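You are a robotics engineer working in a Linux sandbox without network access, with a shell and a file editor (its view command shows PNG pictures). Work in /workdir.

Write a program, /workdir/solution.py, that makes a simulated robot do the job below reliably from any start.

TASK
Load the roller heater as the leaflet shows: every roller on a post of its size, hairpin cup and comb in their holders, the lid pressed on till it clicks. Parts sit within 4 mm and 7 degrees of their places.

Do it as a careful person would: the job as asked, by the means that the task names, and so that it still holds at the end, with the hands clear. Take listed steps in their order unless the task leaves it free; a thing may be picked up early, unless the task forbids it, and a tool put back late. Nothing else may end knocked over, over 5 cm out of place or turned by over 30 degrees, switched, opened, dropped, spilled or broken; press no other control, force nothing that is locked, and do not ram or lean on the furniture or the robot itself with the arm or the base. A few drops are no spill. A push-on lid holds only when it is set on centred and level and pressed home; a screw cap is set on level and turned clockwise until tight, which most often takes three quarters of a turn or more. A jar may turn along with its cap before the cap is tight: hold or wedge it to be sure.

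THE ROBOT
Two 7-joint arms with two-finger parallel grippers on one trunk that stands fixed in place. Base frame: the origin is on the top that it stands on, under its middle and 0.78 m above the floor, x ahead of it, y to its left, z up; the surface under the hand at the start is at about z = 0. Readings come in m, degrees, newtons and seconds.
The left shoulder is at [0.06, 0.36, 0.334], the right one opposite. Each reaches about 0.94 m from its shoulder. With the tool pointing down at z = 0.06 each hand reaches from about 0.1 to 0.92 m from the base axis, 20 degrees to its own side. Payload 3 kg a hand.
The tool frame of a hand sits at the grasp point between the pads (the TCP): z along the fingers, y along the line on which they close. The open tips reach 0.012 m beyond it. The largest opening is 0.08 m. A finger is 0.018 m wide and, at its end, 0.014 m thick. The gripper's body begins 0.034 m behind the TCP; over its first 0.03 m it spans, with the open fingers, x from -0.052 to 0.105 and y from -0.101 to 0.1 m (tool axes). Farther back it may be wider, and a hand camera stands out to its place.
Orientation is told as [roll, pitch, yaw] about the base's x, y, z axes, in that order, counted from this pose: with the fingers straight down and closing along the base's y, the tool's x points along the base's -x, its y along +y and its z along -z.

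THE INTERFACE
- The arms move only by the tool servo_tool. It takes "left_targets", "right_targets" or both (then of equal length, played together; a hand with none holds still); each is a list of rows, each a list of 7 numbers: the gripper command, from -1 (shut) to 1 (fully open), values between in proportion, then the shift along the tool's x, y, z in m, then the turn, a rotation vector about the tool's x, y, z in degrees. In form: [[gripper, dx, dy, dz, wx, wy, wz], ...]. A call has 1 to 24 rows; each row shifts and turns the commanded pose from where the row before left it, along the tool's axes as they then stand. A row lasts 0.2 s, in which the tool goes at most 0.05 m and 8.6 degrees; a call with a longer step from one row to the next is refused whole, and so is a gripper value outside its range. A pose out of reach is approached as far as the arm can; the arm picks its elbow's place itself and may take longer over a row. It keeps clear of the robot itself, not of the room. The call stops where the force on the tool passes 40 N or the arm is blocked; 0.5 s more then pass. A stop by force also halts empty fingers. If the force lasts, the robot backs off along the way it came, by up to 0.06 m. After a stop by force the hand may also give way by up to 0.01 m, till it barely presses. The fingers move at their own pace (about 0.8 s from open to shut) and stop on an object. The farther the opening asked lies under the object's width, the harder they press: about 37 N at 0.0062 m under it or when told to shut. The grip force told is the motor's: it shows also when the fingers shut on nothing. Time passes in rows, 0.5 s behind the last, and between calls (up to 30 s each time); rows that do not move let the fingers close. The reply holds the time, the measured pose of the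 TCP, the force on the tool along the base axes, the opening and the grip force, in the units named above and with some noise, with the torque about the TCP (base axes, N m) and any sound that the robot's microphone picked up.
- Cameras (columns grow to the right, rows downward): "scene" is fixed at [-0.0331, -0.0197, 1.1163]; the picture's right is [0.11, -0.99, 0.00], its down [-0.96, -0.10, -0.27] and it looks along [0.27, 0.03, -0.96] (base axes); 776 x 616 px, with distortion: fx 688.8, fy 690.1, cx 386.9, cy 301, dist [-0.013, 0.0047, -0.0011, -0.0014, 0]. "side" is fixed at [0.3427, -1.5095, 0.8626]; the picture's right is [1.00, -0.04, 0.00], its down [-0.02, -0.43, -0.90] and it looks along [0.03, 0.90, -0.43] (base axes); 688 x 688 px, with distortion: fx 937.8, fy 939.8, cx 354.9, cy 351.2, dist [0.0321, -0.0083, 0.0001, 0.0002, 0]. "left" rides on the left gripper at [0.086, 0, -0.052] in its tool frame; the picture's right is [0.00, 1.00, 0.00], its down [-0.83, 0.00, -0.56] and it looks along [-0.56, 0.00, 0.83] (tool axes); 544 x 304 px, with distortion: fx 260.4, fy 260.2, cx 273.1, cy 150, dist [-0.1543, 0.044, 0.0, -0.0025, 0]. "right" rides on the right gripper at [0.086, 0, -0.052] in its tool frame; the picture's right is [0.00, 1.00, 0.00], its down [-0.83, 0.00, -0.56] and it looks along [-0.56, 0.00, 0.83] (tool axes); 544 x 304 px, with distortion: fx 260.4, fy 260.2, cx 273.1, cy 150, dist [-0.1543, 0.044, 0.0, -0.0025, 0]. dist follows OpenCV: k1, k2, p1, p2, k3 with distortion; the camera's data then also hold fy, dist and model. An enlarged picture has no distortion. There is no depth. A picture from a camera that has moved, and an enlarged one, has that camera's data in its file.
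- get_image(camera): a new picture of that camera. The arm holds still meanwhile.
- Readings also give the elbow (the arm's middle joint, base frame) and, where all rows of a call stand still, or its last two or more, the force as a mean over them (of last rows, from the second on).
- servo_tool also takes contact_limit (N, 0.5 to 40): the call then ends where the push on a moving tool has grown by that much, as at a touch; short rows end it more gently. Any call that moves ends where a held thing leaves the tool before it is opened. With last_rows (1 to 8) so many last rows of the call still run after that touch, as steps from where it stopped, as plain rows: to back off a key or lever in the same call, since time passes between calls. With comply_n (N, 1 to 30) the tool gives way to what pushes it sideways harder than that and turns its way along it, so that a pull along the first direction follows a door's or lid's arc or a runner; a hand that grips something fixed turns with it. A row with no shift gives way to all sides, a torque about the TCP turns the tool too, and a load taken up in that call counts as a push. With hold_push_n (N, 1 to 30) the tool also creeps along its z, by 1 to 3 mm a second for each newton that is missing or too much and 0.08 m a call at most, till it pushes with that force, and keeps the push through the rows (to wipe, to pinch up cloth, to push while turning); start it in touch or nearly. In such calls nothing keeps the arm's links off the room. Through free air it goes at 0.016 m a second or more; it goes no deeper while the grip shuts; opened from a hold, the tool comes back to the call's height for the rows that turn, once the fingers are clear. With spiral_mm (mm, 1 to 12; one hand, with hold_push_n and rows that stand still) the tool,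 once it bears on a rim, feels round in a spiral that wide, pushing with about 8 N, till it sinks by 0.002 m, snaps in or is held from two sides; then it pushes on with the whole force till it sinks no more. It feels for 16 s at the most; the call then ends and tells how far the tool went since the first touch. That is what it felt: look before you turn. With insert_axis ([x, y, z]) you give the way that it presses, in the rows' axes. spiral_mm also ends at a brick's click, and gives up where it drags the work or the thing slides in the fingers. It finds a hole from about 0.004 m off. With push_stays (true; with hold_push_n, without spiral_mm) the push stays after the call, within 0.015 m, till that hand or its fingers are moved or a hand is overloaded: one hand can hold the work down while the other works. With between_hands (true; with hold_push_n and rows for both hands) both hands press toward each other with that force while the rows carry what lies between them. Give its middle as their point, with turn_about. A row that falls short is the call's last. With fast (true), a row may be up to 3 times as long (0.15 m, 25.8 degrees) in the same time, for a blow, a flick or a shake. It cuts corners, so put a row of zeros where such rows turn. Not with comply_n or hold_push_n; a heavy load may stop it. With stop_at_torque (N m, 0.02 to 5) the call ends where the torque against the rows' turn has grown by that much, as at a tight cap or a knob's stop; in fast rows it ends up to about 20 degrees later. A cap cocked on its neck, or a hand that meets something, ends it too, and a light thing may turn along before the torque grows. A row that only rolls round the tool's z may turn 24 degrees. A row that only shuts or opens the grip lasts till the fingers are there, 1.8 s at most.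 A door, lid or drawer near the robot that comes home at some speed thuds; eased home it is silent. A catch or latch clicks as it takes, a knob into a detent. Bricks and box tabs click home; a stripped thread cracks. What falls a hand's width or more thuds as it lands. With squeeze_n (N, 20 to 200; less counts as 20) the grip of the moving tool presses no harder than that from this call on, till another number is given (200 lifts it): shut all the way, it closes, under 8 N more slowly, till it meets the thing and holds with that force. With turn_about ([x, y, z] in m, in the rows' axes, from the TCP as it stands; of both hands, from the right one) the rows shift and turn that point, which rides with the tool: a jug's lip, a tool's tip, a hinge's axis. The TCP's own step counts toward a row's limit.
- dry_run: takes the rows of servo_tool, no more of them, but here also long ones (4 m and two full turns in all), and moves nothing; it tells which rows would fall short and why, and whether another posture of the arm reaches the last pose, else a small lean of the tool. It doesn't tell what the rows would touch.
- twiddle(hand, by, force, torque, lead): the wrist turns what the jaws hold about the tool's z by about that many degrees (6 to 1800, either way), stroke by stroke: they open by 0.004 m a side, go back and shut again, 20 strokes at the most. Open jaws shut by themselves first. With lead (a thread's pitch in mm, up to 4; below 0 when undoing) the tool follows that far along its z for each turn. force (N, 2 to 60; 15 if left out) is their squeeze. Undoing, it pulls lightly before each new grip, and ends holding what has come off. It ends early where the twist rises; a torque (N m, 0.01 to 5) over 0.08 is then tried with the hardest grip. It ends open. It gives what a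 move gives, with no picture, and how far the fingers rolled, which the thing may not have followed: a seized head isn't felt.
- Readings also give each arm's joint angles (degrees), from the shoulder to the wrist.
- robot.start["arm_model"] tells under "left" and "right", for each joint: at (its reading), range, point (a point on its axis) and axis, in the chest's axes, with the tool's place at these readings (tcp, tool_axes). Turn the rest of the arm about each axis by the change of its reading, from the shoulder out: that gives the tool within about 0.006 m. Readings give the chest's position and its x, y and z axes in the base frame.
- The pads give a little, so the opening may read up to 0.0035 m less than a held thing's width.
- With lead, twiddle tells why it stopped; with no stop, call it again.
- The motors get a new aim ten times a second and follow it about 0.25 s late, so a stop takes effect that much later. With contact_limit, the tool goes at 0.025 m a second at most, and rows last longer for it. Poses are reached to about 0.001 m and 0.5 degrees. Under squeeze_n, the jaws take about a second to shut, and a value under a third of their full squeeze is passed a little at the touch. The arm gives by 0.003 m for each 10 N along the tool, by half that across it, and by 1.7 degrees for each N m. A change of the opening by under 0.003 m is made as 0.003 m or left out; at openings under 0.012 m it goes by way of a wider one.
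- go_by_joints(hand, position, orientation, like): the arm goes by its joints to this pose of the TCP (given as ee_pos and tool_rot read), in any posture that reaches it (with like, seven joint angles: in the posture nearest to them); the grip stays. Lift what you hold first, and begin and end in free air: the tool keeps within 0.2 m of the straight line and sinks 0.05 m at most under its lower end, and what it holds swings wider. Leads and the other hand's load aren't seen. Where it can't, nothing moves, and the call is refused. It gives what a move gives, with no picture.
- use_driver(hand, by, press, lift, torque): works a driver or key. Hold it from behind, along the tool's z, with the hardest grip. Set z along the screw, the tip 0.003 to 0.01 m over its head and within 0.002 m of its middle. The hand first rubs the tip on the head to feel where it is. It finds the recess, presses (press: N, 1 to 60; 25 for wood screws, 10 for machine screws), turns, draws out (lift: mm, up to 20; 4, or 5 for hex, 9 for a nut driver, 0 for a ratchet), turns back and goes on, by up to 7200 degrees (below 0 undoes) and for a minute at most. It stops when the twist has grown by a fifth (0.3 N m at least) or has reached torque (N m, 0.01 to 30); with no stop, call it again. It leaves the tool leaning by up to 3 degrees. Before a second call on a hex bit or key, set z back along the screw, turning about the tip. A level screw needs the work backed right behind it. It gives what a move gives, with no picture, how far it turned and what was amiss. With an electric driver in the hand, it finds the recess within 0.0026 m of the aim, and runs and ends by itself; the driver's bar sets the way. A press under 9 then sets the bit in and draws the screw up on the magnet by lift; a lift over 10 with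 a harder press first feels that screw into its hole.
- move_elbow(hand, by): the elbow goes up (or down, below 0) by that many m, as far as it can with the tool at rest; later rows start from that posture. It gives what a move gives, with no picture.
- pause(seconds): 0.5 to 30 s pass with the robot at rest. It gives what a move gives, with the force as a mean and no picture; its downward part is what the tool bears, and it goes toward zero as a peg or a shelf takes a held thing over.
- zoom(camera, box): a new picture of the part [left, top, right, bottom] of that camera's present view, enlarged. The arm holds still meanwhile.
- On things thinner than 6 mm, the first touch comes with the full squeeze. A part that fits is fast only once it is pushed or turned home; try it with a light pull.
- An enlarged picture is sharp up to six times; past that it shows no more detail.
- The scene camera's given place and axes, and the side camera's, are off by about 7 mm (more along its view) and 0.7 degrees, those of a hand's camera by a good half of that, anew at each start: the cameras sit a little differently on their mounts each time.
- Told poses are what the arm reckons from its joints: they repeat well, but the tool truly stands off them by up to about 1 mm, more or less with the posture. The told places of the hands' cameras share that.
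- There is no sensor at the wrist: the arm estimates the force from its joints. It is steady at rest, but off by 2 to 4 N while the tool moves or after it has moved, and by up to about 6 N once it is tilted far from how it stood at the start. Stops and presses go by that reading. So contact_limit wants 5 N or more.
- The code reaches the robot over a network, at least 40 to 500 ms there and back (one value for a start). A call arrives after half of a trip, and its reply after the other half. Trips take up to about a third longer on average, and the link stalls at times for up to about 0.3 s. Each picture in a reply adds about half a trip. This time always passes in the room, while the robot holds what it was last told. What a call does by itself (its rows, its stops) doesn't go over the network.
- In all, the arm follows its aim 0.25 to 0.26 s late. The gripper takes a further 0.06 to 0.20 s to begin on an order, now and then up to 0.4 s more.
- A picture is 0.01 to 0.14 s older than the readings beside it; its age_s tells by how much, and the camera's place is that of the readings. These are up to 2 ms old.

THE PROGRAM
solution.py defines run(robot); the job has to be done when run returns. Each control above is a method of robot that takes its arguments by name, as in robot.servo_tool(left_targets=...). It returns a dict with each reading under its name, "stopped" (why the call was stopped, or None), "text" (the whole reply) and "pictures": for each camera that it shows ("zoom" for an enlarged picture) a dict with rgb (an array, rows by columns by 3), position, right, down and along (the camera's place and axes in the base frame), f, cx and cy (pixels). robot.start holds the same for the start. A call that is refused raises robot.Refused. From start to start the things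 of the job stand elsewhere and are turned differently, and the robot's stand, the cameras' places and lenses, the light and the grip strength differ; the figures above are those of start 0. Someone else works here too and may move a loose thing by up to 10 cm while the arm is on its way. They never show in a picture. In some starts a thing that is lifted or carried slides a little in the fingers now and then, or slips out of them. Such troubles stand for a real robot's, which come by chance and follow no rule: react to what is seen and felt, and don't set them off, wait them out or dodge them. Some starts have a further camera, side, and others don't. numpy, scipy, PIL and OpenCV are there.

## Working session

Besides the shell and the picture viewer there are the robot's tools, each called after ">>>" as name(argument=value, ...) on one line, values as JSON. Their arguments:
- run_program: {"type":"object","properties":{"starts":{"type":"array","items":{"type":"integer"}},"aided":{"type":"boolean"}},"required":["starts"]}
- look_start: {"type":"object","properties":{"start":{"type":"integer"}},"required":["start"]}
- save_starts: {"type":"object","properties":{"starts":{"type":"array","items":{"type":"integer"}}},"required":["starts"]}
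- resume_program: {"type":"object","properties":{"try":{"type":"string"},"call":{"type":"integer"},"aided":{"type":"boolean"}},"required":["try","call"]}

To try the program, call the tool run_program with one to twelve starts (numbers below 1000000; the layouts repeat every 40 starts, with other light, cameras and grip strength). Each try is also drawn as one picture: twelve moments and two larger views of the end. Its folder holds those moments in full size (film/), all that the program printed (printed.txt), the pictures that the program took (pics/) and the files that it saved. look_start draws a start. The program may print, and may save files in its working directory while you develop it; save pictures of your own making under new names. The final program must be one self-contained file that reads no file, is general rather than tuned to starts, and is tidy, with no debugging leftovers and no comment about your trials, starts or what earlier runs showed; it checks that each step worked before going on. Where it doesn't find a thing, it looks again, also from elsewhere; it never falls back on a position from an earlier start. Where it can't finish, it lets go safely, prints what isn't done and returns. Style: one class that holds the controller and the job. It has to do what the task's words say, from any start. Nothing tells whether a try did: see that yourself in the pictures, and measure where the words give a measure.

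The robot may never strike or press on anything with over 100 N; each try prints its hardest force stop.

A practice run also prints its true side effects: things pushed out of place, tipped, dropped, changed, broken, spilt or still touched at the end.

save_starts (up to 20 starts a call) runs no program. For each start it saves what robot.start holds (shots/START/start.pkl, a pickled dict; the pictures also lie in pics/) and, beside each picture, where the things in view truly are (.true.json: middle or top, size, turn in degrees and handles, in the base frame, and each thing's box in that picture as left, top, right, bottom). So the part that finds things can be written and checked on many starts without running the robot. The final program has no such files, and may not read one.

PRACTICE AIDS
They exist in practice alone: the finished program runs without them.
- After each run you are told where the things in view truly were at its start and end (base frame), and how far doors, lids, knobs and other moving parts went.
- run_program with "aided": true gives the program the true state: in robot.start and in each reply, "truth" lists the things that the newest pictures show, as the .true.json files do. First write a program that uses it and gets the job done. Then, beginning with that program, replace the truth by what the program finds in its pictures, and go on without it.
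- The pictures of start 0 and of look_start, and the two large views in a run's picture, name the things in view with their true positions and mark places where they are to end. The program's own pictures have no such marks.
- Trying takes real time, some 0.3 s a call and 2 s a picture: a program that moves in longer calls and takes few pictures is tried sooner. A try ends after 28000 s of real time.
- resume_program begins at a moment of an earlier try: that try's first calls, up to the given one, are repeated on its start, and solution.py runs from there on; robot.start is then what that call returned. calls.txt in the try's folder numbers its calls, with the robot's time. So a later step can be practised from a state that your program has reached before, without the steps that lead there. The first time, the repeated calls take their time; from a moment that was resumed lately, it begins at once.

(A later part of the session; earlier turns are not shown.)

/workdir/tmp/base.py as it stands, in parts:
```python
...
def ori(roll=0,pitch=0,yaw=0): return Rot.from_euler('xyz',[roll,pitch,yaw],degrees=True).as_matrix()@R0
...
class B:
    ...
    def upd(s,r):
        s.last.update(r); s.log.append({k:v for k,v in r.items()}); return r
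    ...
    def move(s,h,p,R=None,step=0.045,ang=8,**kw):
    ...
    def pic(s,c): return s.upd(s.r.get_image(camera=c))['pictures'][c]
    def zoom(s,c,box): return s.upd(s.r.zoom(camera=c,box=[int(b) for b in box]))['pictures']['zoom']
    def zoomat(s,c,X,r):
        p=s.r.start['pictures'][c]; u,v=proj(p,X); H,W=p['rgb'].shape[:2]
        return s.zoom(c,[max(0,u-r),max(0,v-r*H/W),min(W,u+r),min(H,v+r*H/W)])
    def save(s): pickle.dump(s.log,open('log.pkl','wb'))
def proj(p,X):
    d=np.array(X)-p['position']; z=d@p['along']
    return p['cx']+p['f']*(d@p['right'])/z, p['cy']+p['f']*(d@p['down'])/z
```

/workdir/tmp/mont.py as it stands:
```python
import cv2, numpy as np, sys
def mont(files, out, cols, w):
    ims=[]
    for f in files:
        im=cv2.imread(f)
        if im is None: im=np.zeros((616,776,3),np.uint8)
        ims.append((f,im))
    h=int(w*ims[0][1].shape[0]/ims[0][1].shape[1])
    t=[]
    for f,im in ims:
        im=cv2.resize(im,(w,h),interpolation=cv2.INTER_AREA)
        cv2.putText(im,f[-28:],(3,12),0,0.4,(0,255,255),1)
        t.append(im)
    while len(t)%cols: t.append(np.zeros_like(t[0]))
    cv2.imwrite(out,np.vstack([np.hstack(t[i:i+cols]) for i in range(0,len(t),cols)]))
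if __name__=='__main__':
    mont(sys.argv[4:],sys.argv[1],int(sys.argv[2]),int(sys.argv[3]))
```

View /workdir/tmp/m0.png

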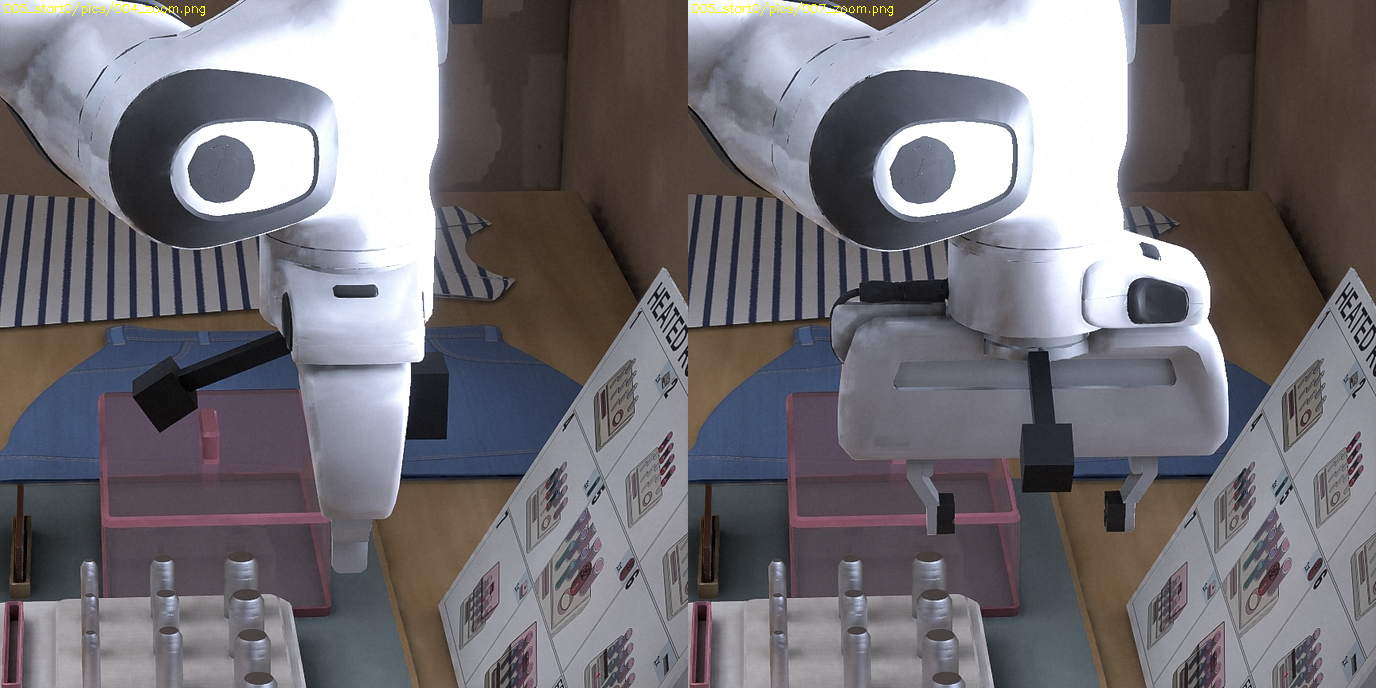

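View /workdir/tmp/m1.png

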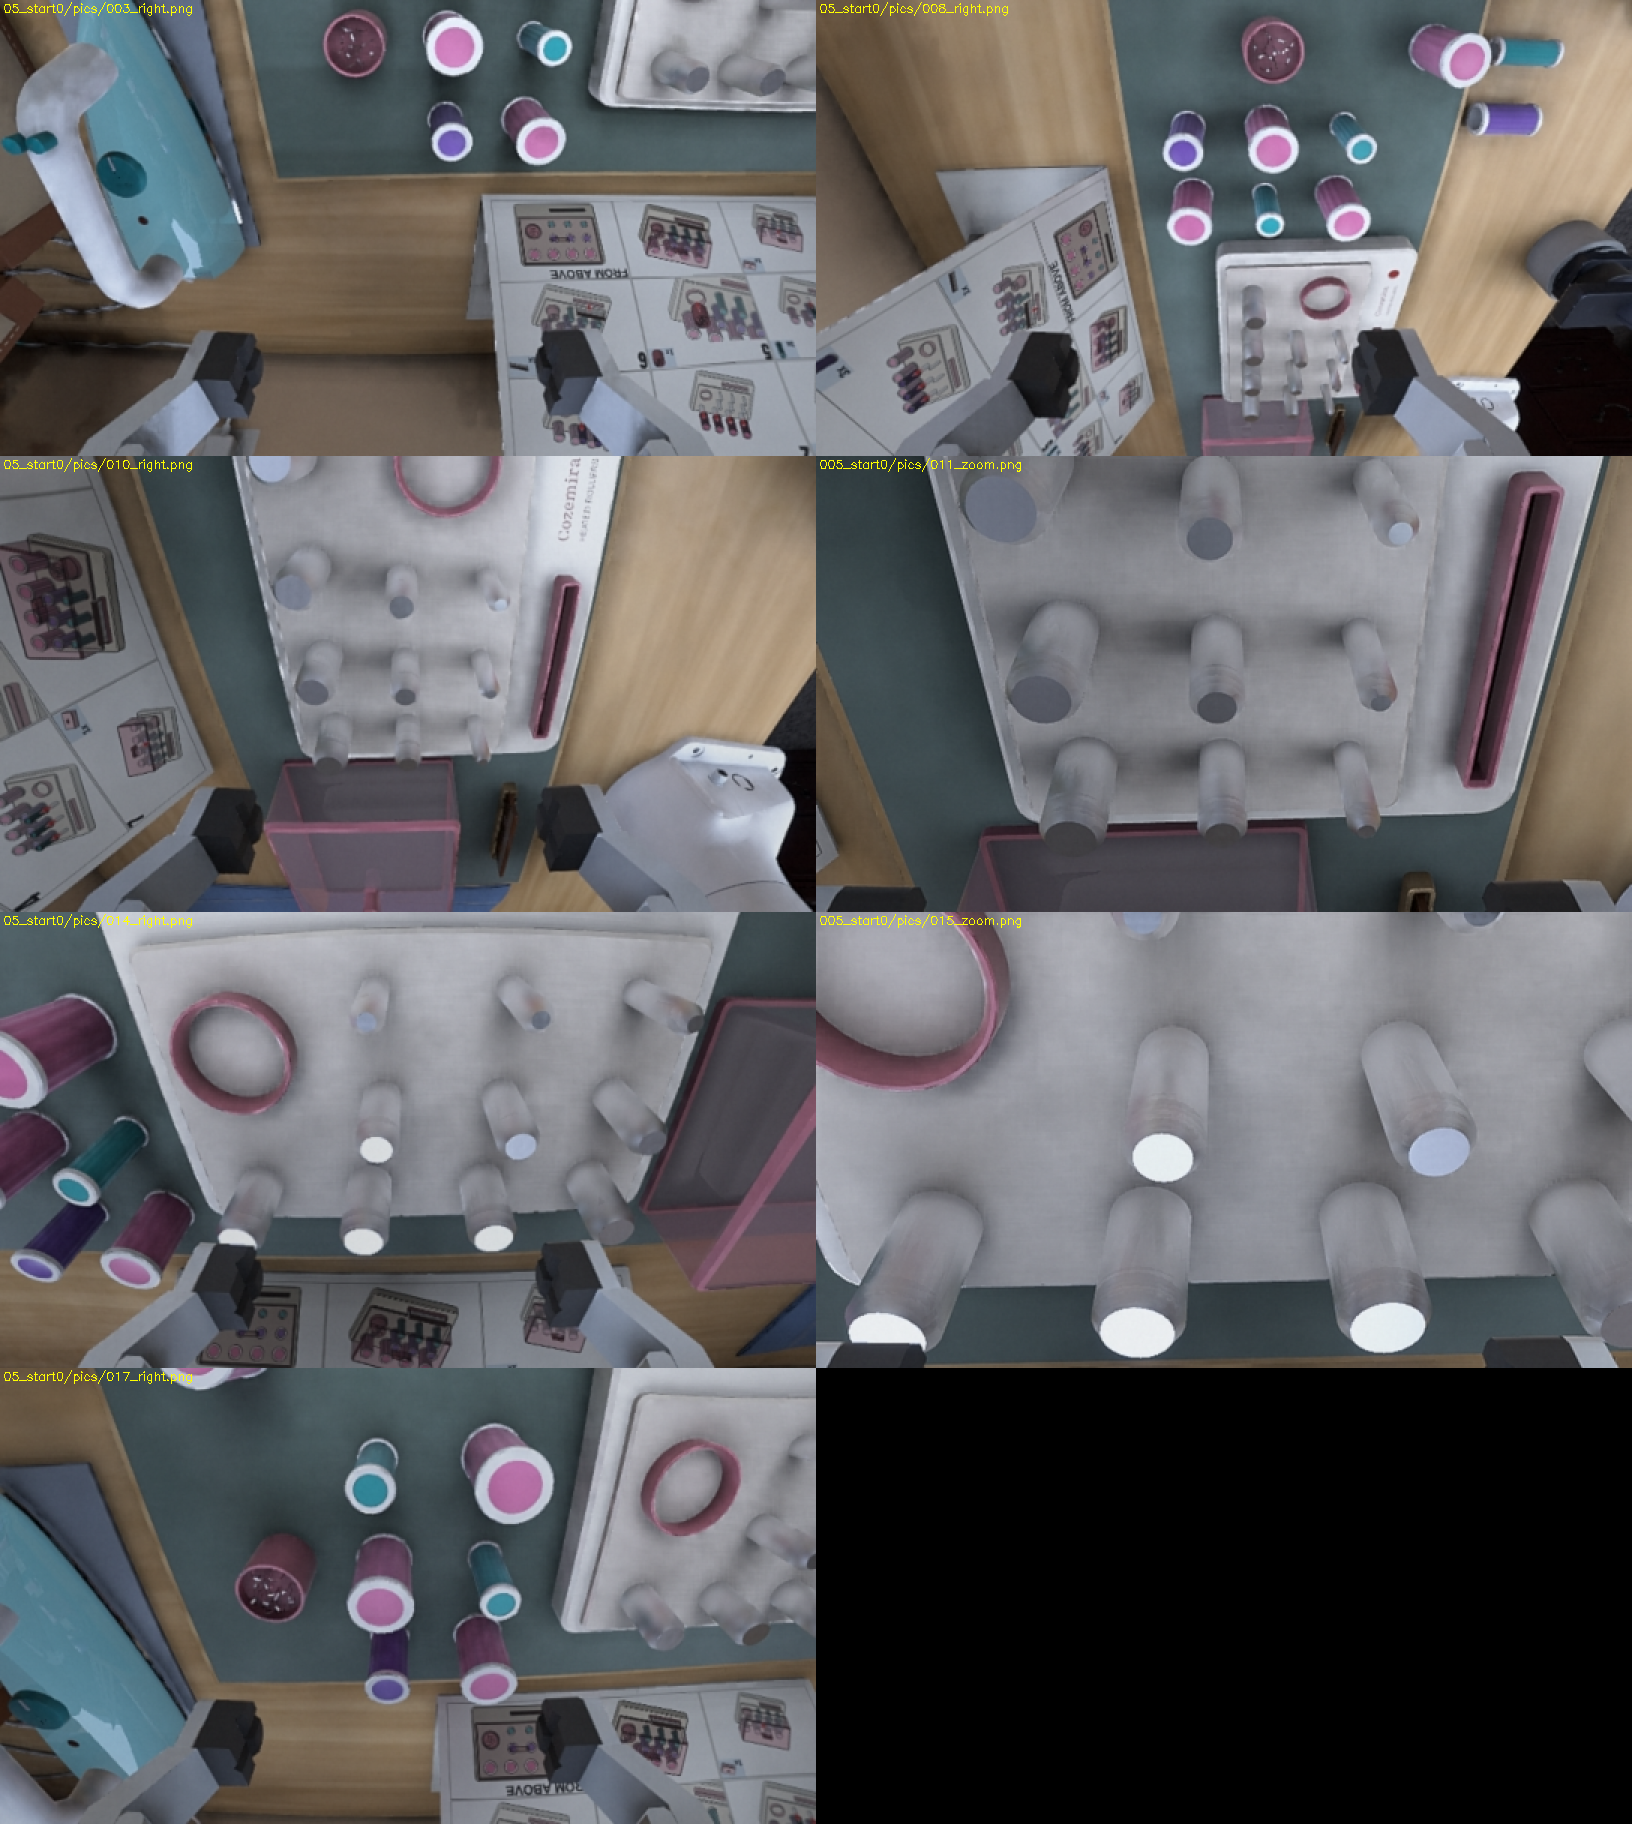

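```bash
cd /workdir; cat > tmp/e2.py <<'E'
def run(robot):
    b=B(robot)
    def look(h,p,R,zooms=()):
        b.move(h,p,R)
        r=b.upd(robot.pause(seconds=1.0)); print('   settled',r[h+'_ee_pos'],r[h+'_tool_rot'],r[h+'_contact_force'])
        im=b.pic(h)
        for X,rr in zooms:
            u,v=proj(im,X)
            u=np.clip(u,rr,544-rr); v=np.clip(v,rr*304/544,304-rr*304/544)
            b.zoom(h,[u-rr,v-rr*304/544+.5,u+rr,v+rr*304/544])
    b.move('right',[0.5,-0.35,0.36])
    b.move('left',[0.5,0.35,0.36])
    look('left',[0.40,0.37,0.22],ori(),[([0.26,0.37,0.03],100),([0.405,0.392,0.11],70)])
    look('left',[0.36,0.25,0.20],ori(yaw=90),[([0.26,0.37,0.03],60),([0.405,0.392,0.11],60),([0.405,0.26,0.03],140)])
    look('left',[0.45,0.42,0.20],ori(pitch=30),[([0.26,0.37,0.03],100),([0.405,0.392,0.11],70)])
    b.move('left',[0.5,0.5,0.36],ori())
    b.zoomat('side',[0.26,0.37,0.03],58)
    b.zoomat('side',[0.405,0.39,0.06],62)
    b.zoomat('side',[0.345,0.09,0.05],80)
    b.zoomat('side',[0.3,-0.2,0.05],100)
    b.zoomat('scene',[0.26,0.37,0.03],70)
    b.zoomat('scene',[0.345,0.09,0.05],120)
    b.pic('scene')
    look('right',[0.36,-0.12,0.16],ori(),[([0.172,-0.159,0.016],60)])
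    look('right',[0.40,0.09,0.2],ori(),[([0.27,0.13,0.05],130),([0.34,0.0,0.05],80)])
    look('right',[0.34,0.0,0.15],ori(yaw=90),[([0.27,0.13,0.05],130)])
    b.move('right',[0.36,-0.1,0.2],ori(yaw=90))
    look('right',[0.28,-0.12,0.14],ori(yaw=170),[([0.172,-0.159,0.016],60)])
    b.save()
E
cat tmp/base.py tmp/e2.py > solution.py
```

```text
(no output)
```

>>> run_program(starts=[7])

```text
start 7: the program ran to its end; ended at 51 s after 44 calls; force stops 0; side effects: none; picture: runs/006_start7/film.png
truly, at the start (base frame, m): roller heater middle [0.345, 0.09, 0.052], turned -90.0 degrees; large hair roller middle [0.26, -0.249, 0.04], turned -90.0 degrees; large hair roller middle [0.332, -0.105, 0.04], turned -90.0 degrees; large hair roller middle [0.404, -0.177, 0.04], turned -90.0 degrees; large hair roller middle [0.476, -0.105, 0.04], turned -90.0 degrees; medium hair roller middle [0.26, -0.105, 0.04], turned -90.0 degrees; medium hair roller middle [0.172, -0.159, 0.016], turned 80.0 degrees; medium hair roller middle [0.476, -0.177, 0.04], turned -90.0 degrees; small hair roller middle [0.26, -0.177, 0.04], turned -90.0 degrees; small hair roller middle [0.195, -0.298, 0.031], turned 8.0 degrees; small hair roller middle [0.404, -0.105, 0.04], turned -90.0 degrees; hairpin cup middle [0.404, -0.249, 0.032], turned -90.0 degrees; setting comb middle [0.26, 0.37, 0.029], turned -90.0 degrees; clear heater lid middle [0.405, 0.392, 0.062], turned -90.0 degrees; leaflet middle [0.66, 0.09, 0.133], turned -90.0 degrees; iron heat dial middle [0.495, -0.435, 0.085], turned to 0.0 degrees (shut 0.0, open 270.0)
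truly, at the end (base frame, m): roller heater middle [0.345, 0.09, 0.052], turned -90.0 degrees; large hair roller middle [0.26, -0.249, 0.04], turned -90.0 degrees; large hair roller middle [0.332, -0.105, 0.04], turned -90.0 degrees; large hair roller middle [0.404, -0.177, 0.04], turned -90.0 degrees; large hair roller middle [0.476, -0.105, 0.04], turned -90.0 degrees; medium hair roller middle [0.26, -0.105, 0.04], turned -90.0 degrees; medium hair roller middle [0.172, -0.159, 0.016], turned 80.0 degrees; medium hair roller middle [0.476, -0.177, 0.04], turned -90.0 degrees; small hair roller middle [0.26, -0.177, 0.04], turned -90.0 degrees; small hair roller middle [0.195, -0.298, 0.031], turned 8.0 degrees; small hair roller middle [0.404, -0.105, 0.04], turned -90.0 degrees; hairpin cup middle [0.404, -0.249, 0.032], turned -90.0 degrees; setting comb middle [0.26, 0.37, 0.029], turned -90.0 degrees; clear heater lid middle [0.405, 0.392, 0.062], turned -90.0 degrees; green felt board middle [0.375, 0.09, 0.011], turned -90.0 degrees; iron heat dial middle [0.495, -0.435, 0.085], turned to 0.0 degrees (shut 0.0, open 270.0)
truly, parts that move: iron heat dial turns from 0 (shut) to 270 (open) degrees: 0 at the start, 0 to 0 on the way, 0 at the end
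mv right [ 0.5  -0.35  0.36] [0.  0.1 0. ] -> [0.5006, -0.3495, 0.3597] [0.0, 0.1, 0.0] q [2.3, -19.7, -0.8, 135.4, -0.3, 64.3, 1.6] F [2.7, -1.3, -0.7] w 0.08 None t 1.9 real 1.1 []
mv left [0.5  0.35 0.36] [0. 0. 0.] -> [0.5006, 0.3504, 0.3593] [-0.1, -0.1, 0.0] q [5.0, -19.8, -3.5, 135.6, -1.2, 64.1, 2.3] F [-1.2, 1.6, -0.3] w 0.08 None t 3.8 real 1.1 []
mv left [0.4  0.37 0.22] [0. 0. 0.] -> [0.3996, 0.3702, 0.2202] [0.0, -0.1, 0.0] q [2.8, -27.1, -5.0, 164.2, -3.4, 42.7, 0.7] F [0.4, 2.0, 0.4] w 0.08 None t 5.4 real 1.0 []
   settled [0.3994, 0.37, 0.2207] [0.0, 0.0, 0.0] [0.3, 1.6, 0.4]
mv left [0.36 0.25 0.2 ] [ 0.  0. 90.] -> [0.3599, 0.2498, 0.2003] [0.1, 0.0, 90.1] q [-1.3, -30.2, 25.7, 168.1, 19.4, 41.4, 96.6] F [-1.9, 1.5, 0.1] w 0.08 None t 11.8 real 2.1 []
   settled [0.36, 0.2499, 0.2004] [0.1, 0.1, 89.9] [-1.9, 1.4, -0.1]
mv left [0.45 0.42 0.2 ] [ 0. 30.  0.] -> [0.4499, 0.4205, 0.2006] [0.2, 30.0, 0.0] q [-6.3, 2.6, -0.8, 133.9, -3.8, 73.2, -5.1] F [-1.7, -0.4, 1.0] w 0.08 None t 18.6 real 2.0 []
   settled [0.4498, 0.4201, 0.2006] [0.3, 29.9, 0.3] [-1.5, -0.5, 1.3]
mv left [0.5  0.5  0.36] [0. 0. 0.] -> [0.5, 0.5003, 0.3595] [0.0, 0.1, -0.2] q [-10.4, -16.0, -6.8, 131.8, -2.1, 64.2, -16.2] F [-1.4, 1.7, 0.0] w 0.08 None t 23.6 real 1.3 []
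mv right [ 0.36 -0.12  0.16] [0. 0. 0.] -> [0.3593, -0.1202, 0.16] [-0.2, 0.0, 0.0] q [16.9, -9.5, 23.3, 158.8, 7.1, 30.2, 33.7] F [0.0, 0.9, -0.1] w 0.08 None t 29.2 real 1.5 []
   settled [0.3596, -0.1203, 0.1602] [0.0, 0.1, 0.0] [-0.1, 1.3, -0.2]
mv right [0.4  0.09 0.2 ] [0. 0. 0.] -> [0.4, 0.0894, 0.2006] [0.0, 0.0, 0.0] q [24.2, 14.2, 29.3, 123.1, -9.8, 44.9, 59.7] F [0.7, 0.2, -1.0] w 0.08 None t 34.4 real 1.5 []
   settled [0.4, 0.0894, 0.2005] [-0.1, 0.0, 0.0] [0.7, 0.3, -1.1]
mv right [0.34 0.   0.15] [ 0.  0. 90.] -> [0.3394, 0.0006, 0.1499] [-0.1, -0.3, 90.1] q [12.2, 4.2, 39.4, 146.1, -5.0, 30.4, -34.4] F [1.1, -1.9, -0.5] w 0.08 None t 40.7 real 2.0 []
   settled [0.3394, 0.0005, 0.1495] [0.0, -0.3, 89.9] [1.5, -2.0, -0.2]
mv right [ 0.36 -0.1   0.2 ] [ 0.  0. 90.] -> [0.3602, -0.1, 0.2008] [0.1, -0.1, 90.0] q [10.5, -15.2, 32.0, 155.1, 13.1, 38.7, -58.7] F [0.5, 1.4, -3.3] w 0.08 None t 44.8 real 0.9 []
mv right [ 0.28 -0.12  0.14] [  0.   0. 170.] -> [0.2801, -0.1203, 0.1399] [-0.1, 0.5, 170.2] q [30.4, -15.2, 20.7, 169.6, 11.8, 24.9, -130.6] F [2.8, -1.4, -0.9] w 0.08 None t 47.8 real 1.7 []
   settled [0.2801, -0.1203, 0.1399] [0.0, 0.4, 170.0] [2.8, -1.4, -0.9]
```

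```bash
cd /workdir; P=runs/006_start7/pics; ls $P | grep png | tr '\n' ' '; F=($(ls $P/*.png | grep -v 000_)); python3 tmp/mont.py tmp/m0.png 3 600 ${F[@]:0:10};  python3 tmp/mont.py tmp/m1.png 3 620 ${F[@]:10:6}; python3 tmp/mont.py tmp/m2.png 3 600 ${F[@]:17}
```

```text
000_left.png 000_right.png 000_scene.png 000_side.png 006_left.png 007_zoom.png 008_zoom.png 012_left.png 013_zoom.png 014_zoom.png 015_zoom.png 019_left.png 020_zoom.png 021_zoom.png 024_zoom.png 025_zoom.png 026_zoom.png 027_zoom.png 028_zoom.png 029_zoom.png 030_scene.png 033_right.png 034_zoom.png 038_right.png 039_zoom.png 041_zoom.png 045_right.png 046_zoom.png 051_right.png 052_zoom.png 
```

View /workdir/tmp/m0.png

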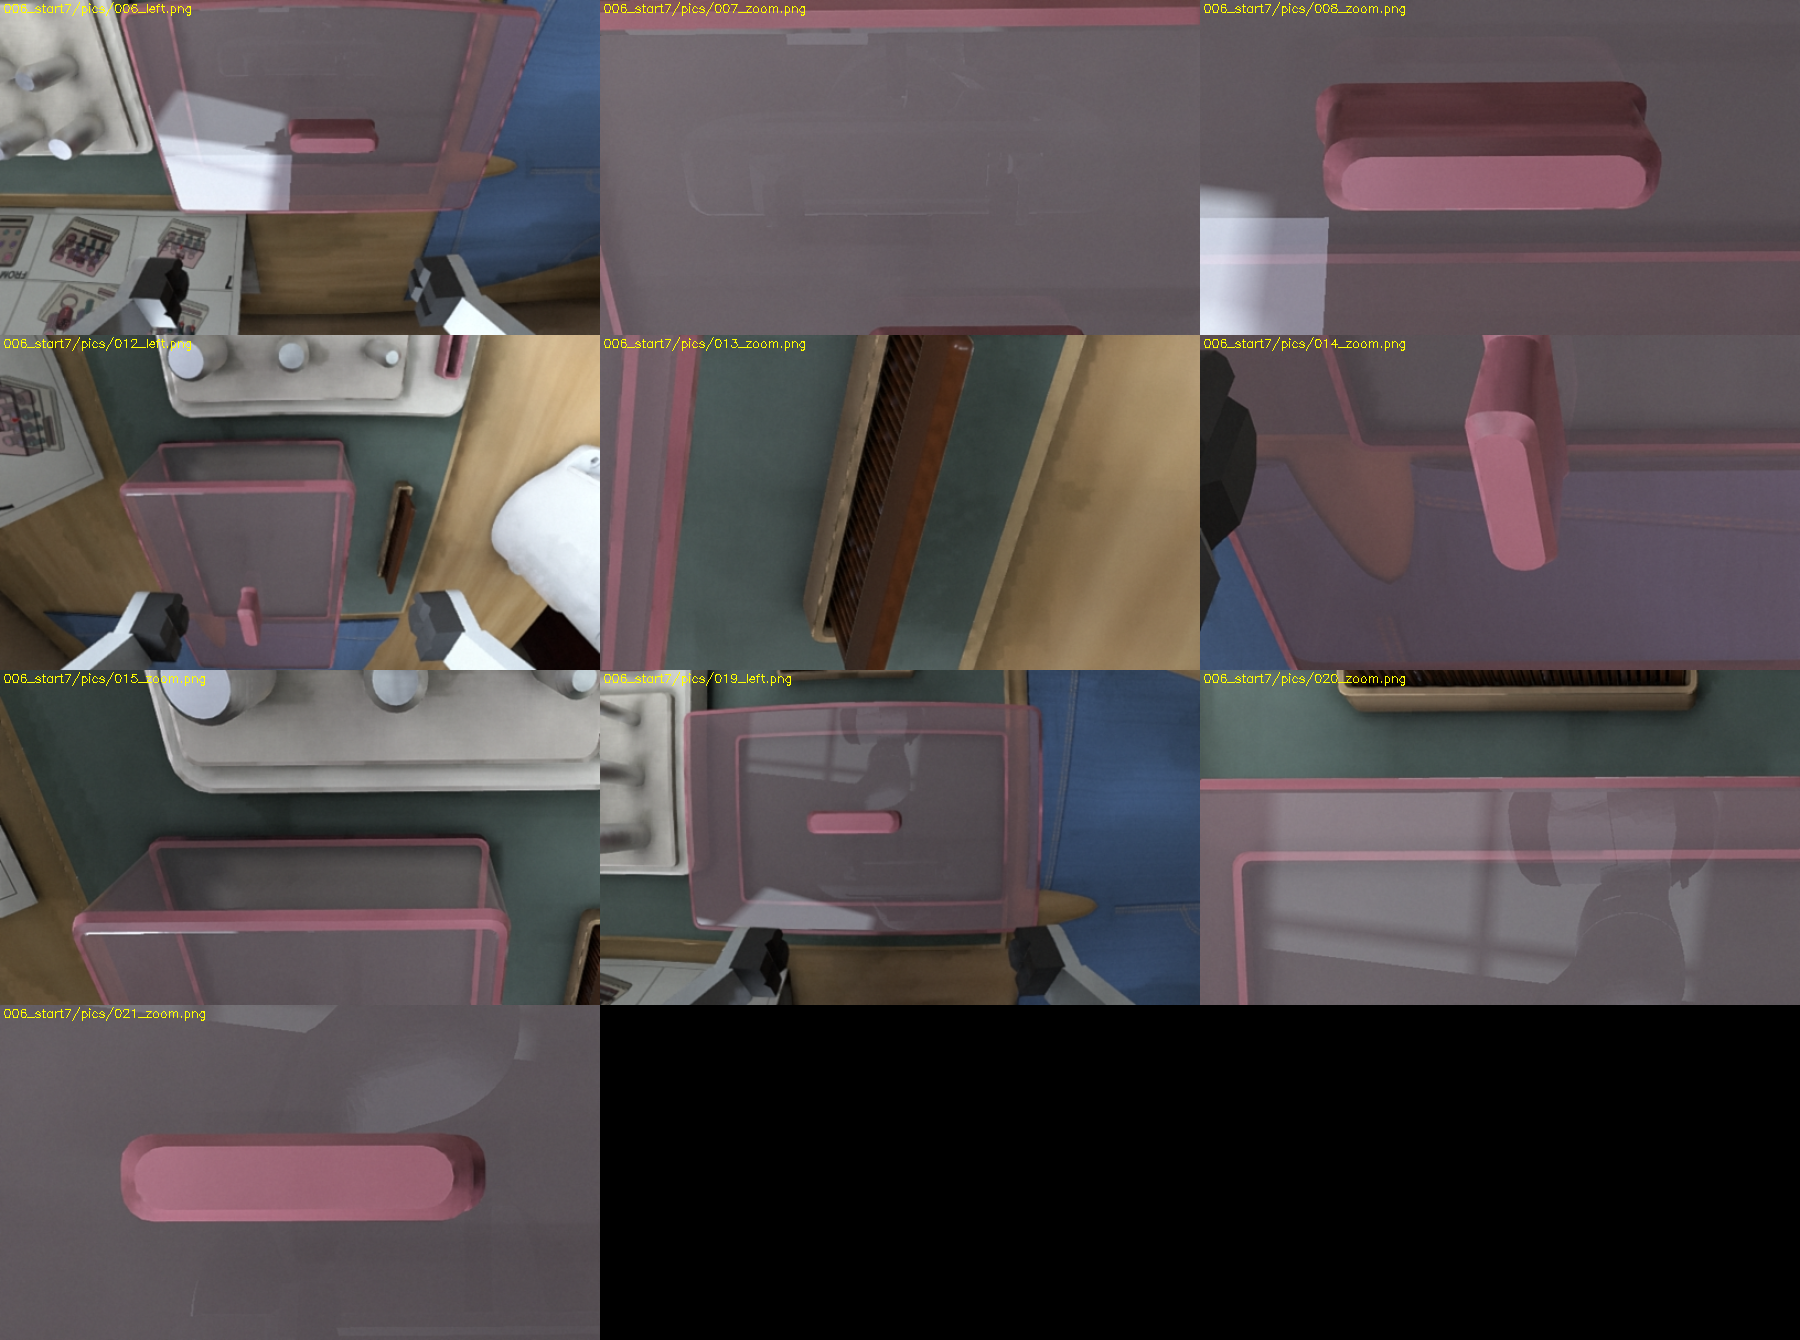

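View /workdir/tmp/m1.png

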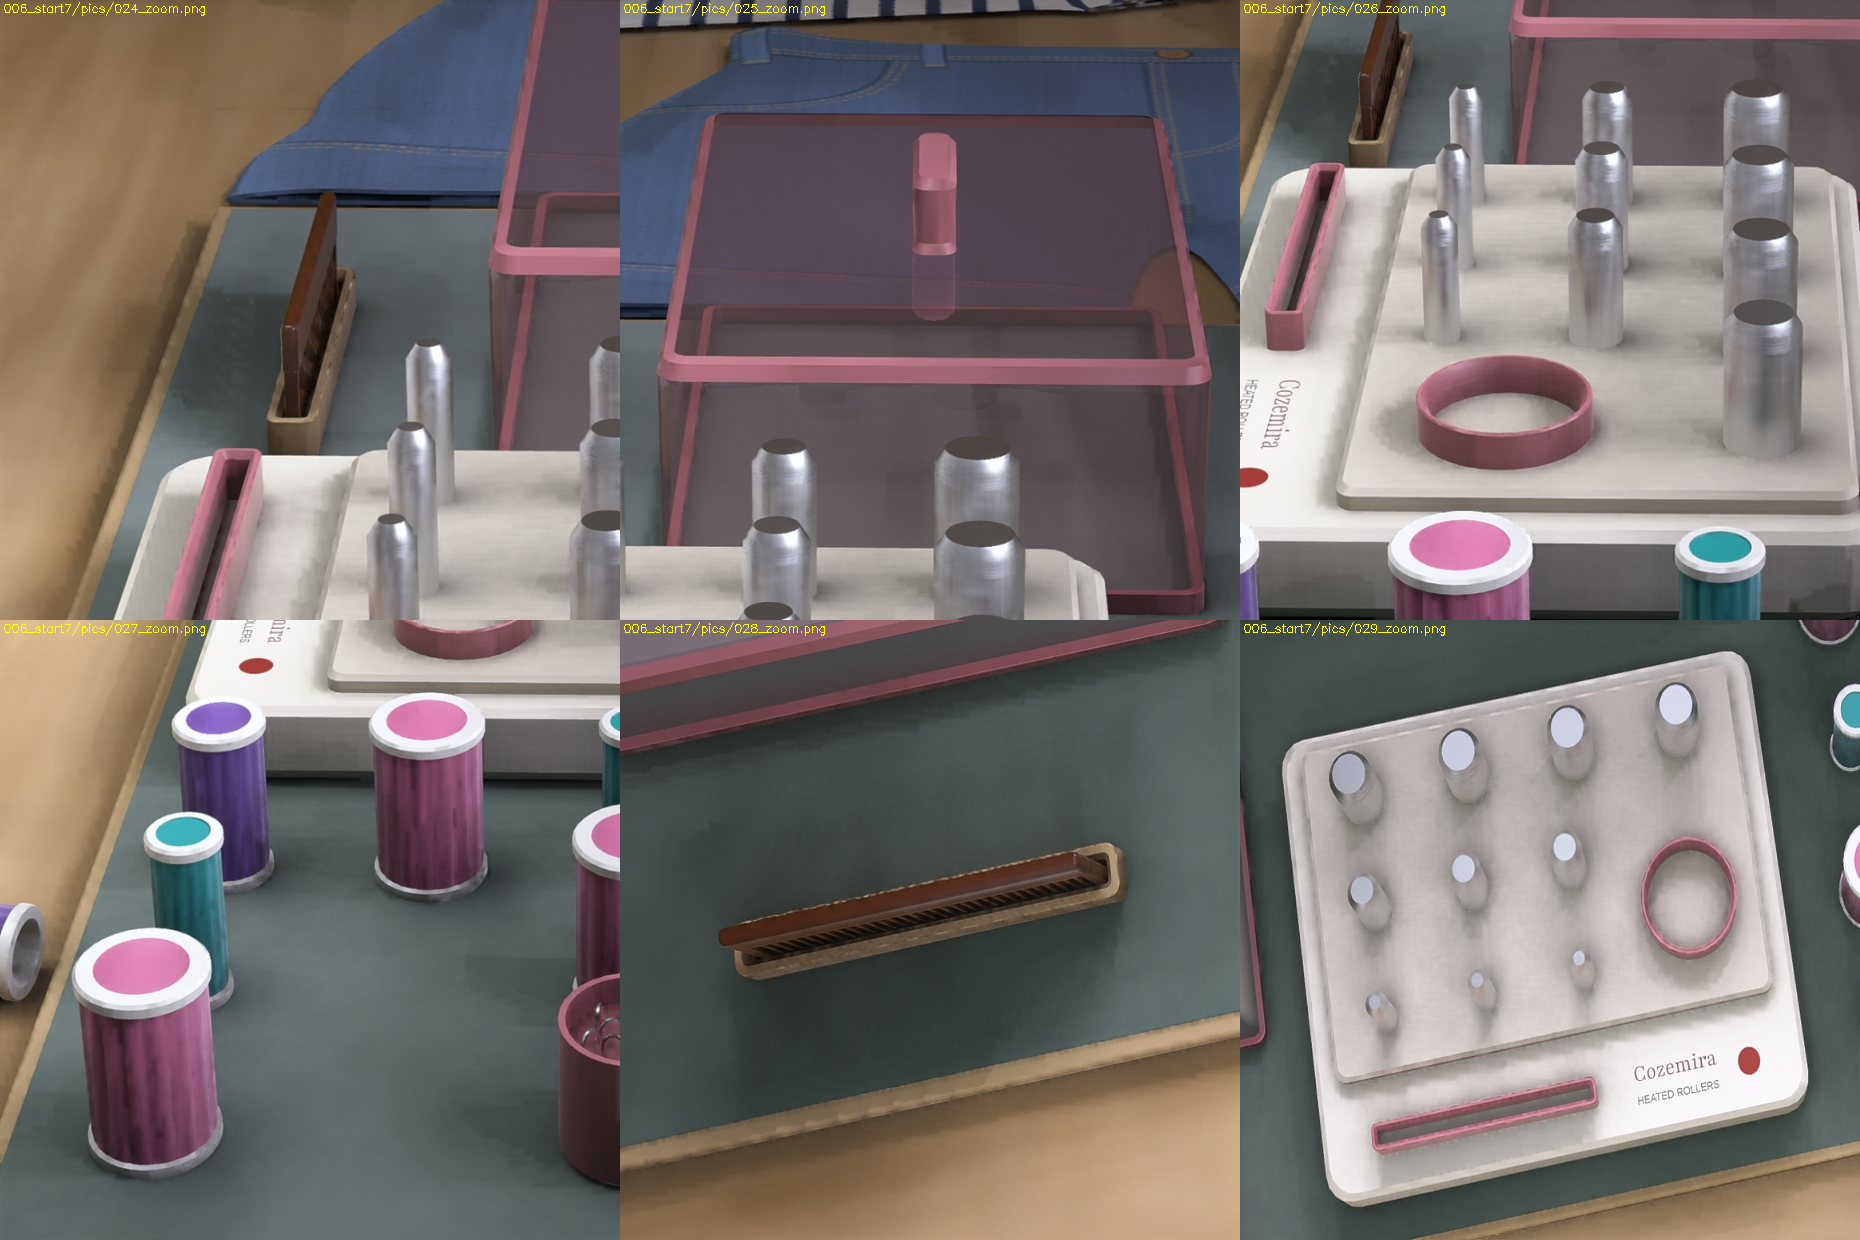

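View /workdir/tmp/m2.png

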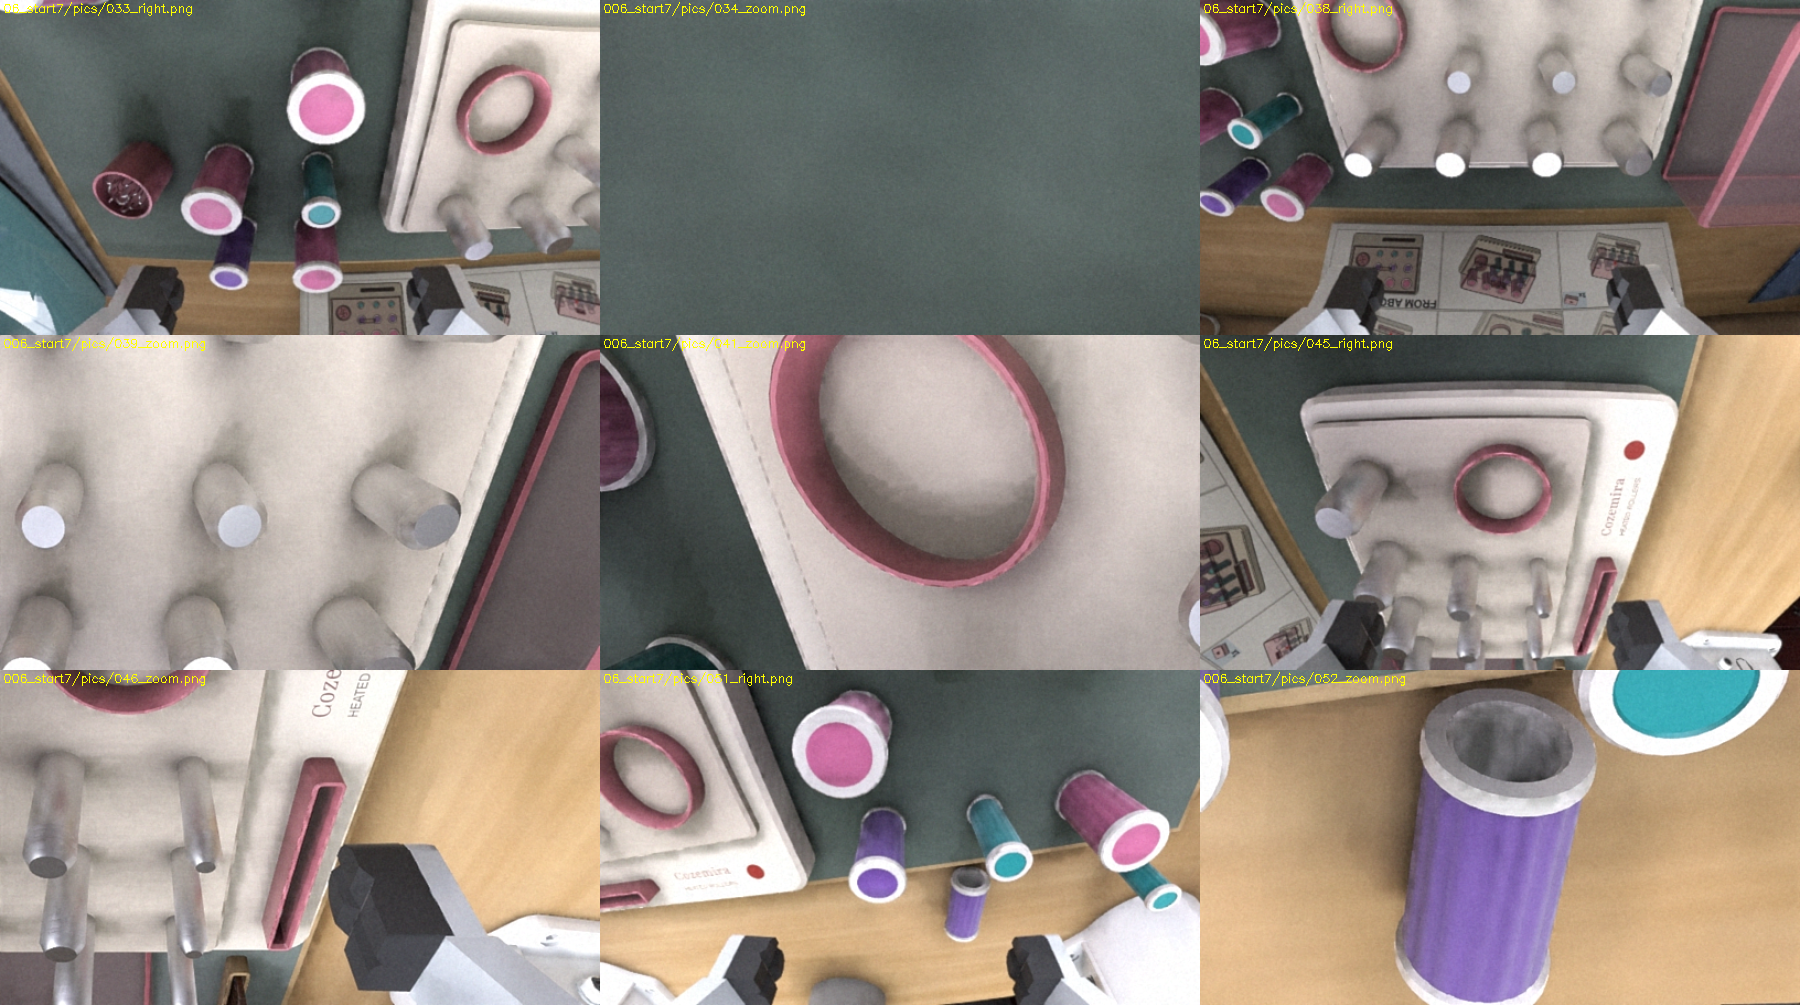

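```bash
cd /workdir; cat > tmp/cam.py <<'E'
import numpy as np, cv2, json, pickle, glob
from scipy.spatial.transform import Rotation as Rot
def load(path):
    d=json.load(open(path.replace('.png','.json')))
    for k in ('position','right','down','along'): d[k]=np.array(d[k],float)
    d['rgb']=cv2.imread(path)[:,:,::-1].copy()
    return d
def project(p,X,corr=None):
    X=np.asarray(X,float); M=np.array([p['right'],p['down'],p['along']])
    c=(X-p['position'])@M.T
    if corr is not None: c=(c-corr[:3])@Rot.from_rotvec(corr[3:]).as_matrix()
    x,y=c[...,0]/c[...,2],c[...,1]/c[...,2]
    if 'dist' in p:
        k1,k2,p1,p2,k3=p['dist']; r2=x*x+y*y; g=1+k1*r2+k2*r2*r2+k3*r2**3
        x,y=x*g+2*p1*x*y+p2*(r2+2*x*x), y*g+p1*(r2+2*y*y)+2*p2*x*y
    return np.stack([p['cx']+p['f']*x,p['cy']+p.get('fy',p['f'])*y],-1)
def rect(p,z,x0,x1,y0,y1,res,corr=None,grid=0.01):
    xs=np.arange(x1,x0,-res); ys=np.arange(y1,y0,-res)
    X=np.stack(np.broadcast_arrays(xs[:,None],ys[None,:],z),-1)
    uv=project(p,X,corr).astype(np.float32)
    return cv2.remap(p['rgb'],uv[...,0],uv[...,1],cv2.INTER_CUBIC)
E
cat runs/006_start7/pics/029_zoom.json; echo; cat runs/006_start7/pics/026_zoom.json; echo; cat runs/006_start7/pics/052_zoom.json; echo; cat runs/006_start7/pics/051_right.json
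python3 - <<'E'
import cv2
a=cv2.imread('/workdir/runs/006_start7/pics/029_zoom.png'); b=cv2.imread('/workdir/runs/006_start7/pics/026_zoom.png')
import numpy as np
o=np.zeros((688,776+688,3),np.uint8); o[:616,:776]=a; o[:,776:]=b
cv2.imwrite('/workdir/tmp/m0.png',o)
E
```

```text
{"position": [0.0802, 0.0172, 1.1545], "right": [-0.1729, -0.9849, 0.0], "down": [-0.9676, 0.1699, -0.187], "along": [0.1842, -0.0323, -0.9824], "f": 2460.5, "cx": 645.7, "cy": 389.7, "age_s": 0.046}
{"position": [0.3968, -0.8388, 0.4983], "right": [1.0, 0.0054, 0.0], "down": [0.0022, -0.4047, -0.9145], "along": [-0.0049, 0.9144, -0.4047], "f": 3392.9, "cx": 498.1, "cy": 233.3, "age_s": 0.028}
{"position": [0.3647, -0.1345, 0.1926], "right": [-0.1735, -0.9848, 0.0005], "down": [-0.8183, 0.1445, 0.5564], "along": [-0.548, 0.0961, -0.831], "f": 1115.4, "cx": 4.7, "cy": -106.3, "age_s": 0.017}
{"position": [0.3647, -0.1345, 0.1926], "right": [-0.1735, -0.9848, 0.0005], "down": [-0.8182, 0.1445, 0.5564], "along": [-0.548, 0.0961, -0.831], "f": 260.4, "cx": 273.1, "cy": 150.0, "fy": 260.2, "dist": [-0.1543, 0.044, 0.0, -0.0025, 0], "model": "radial", "age_s": 0.033}
```

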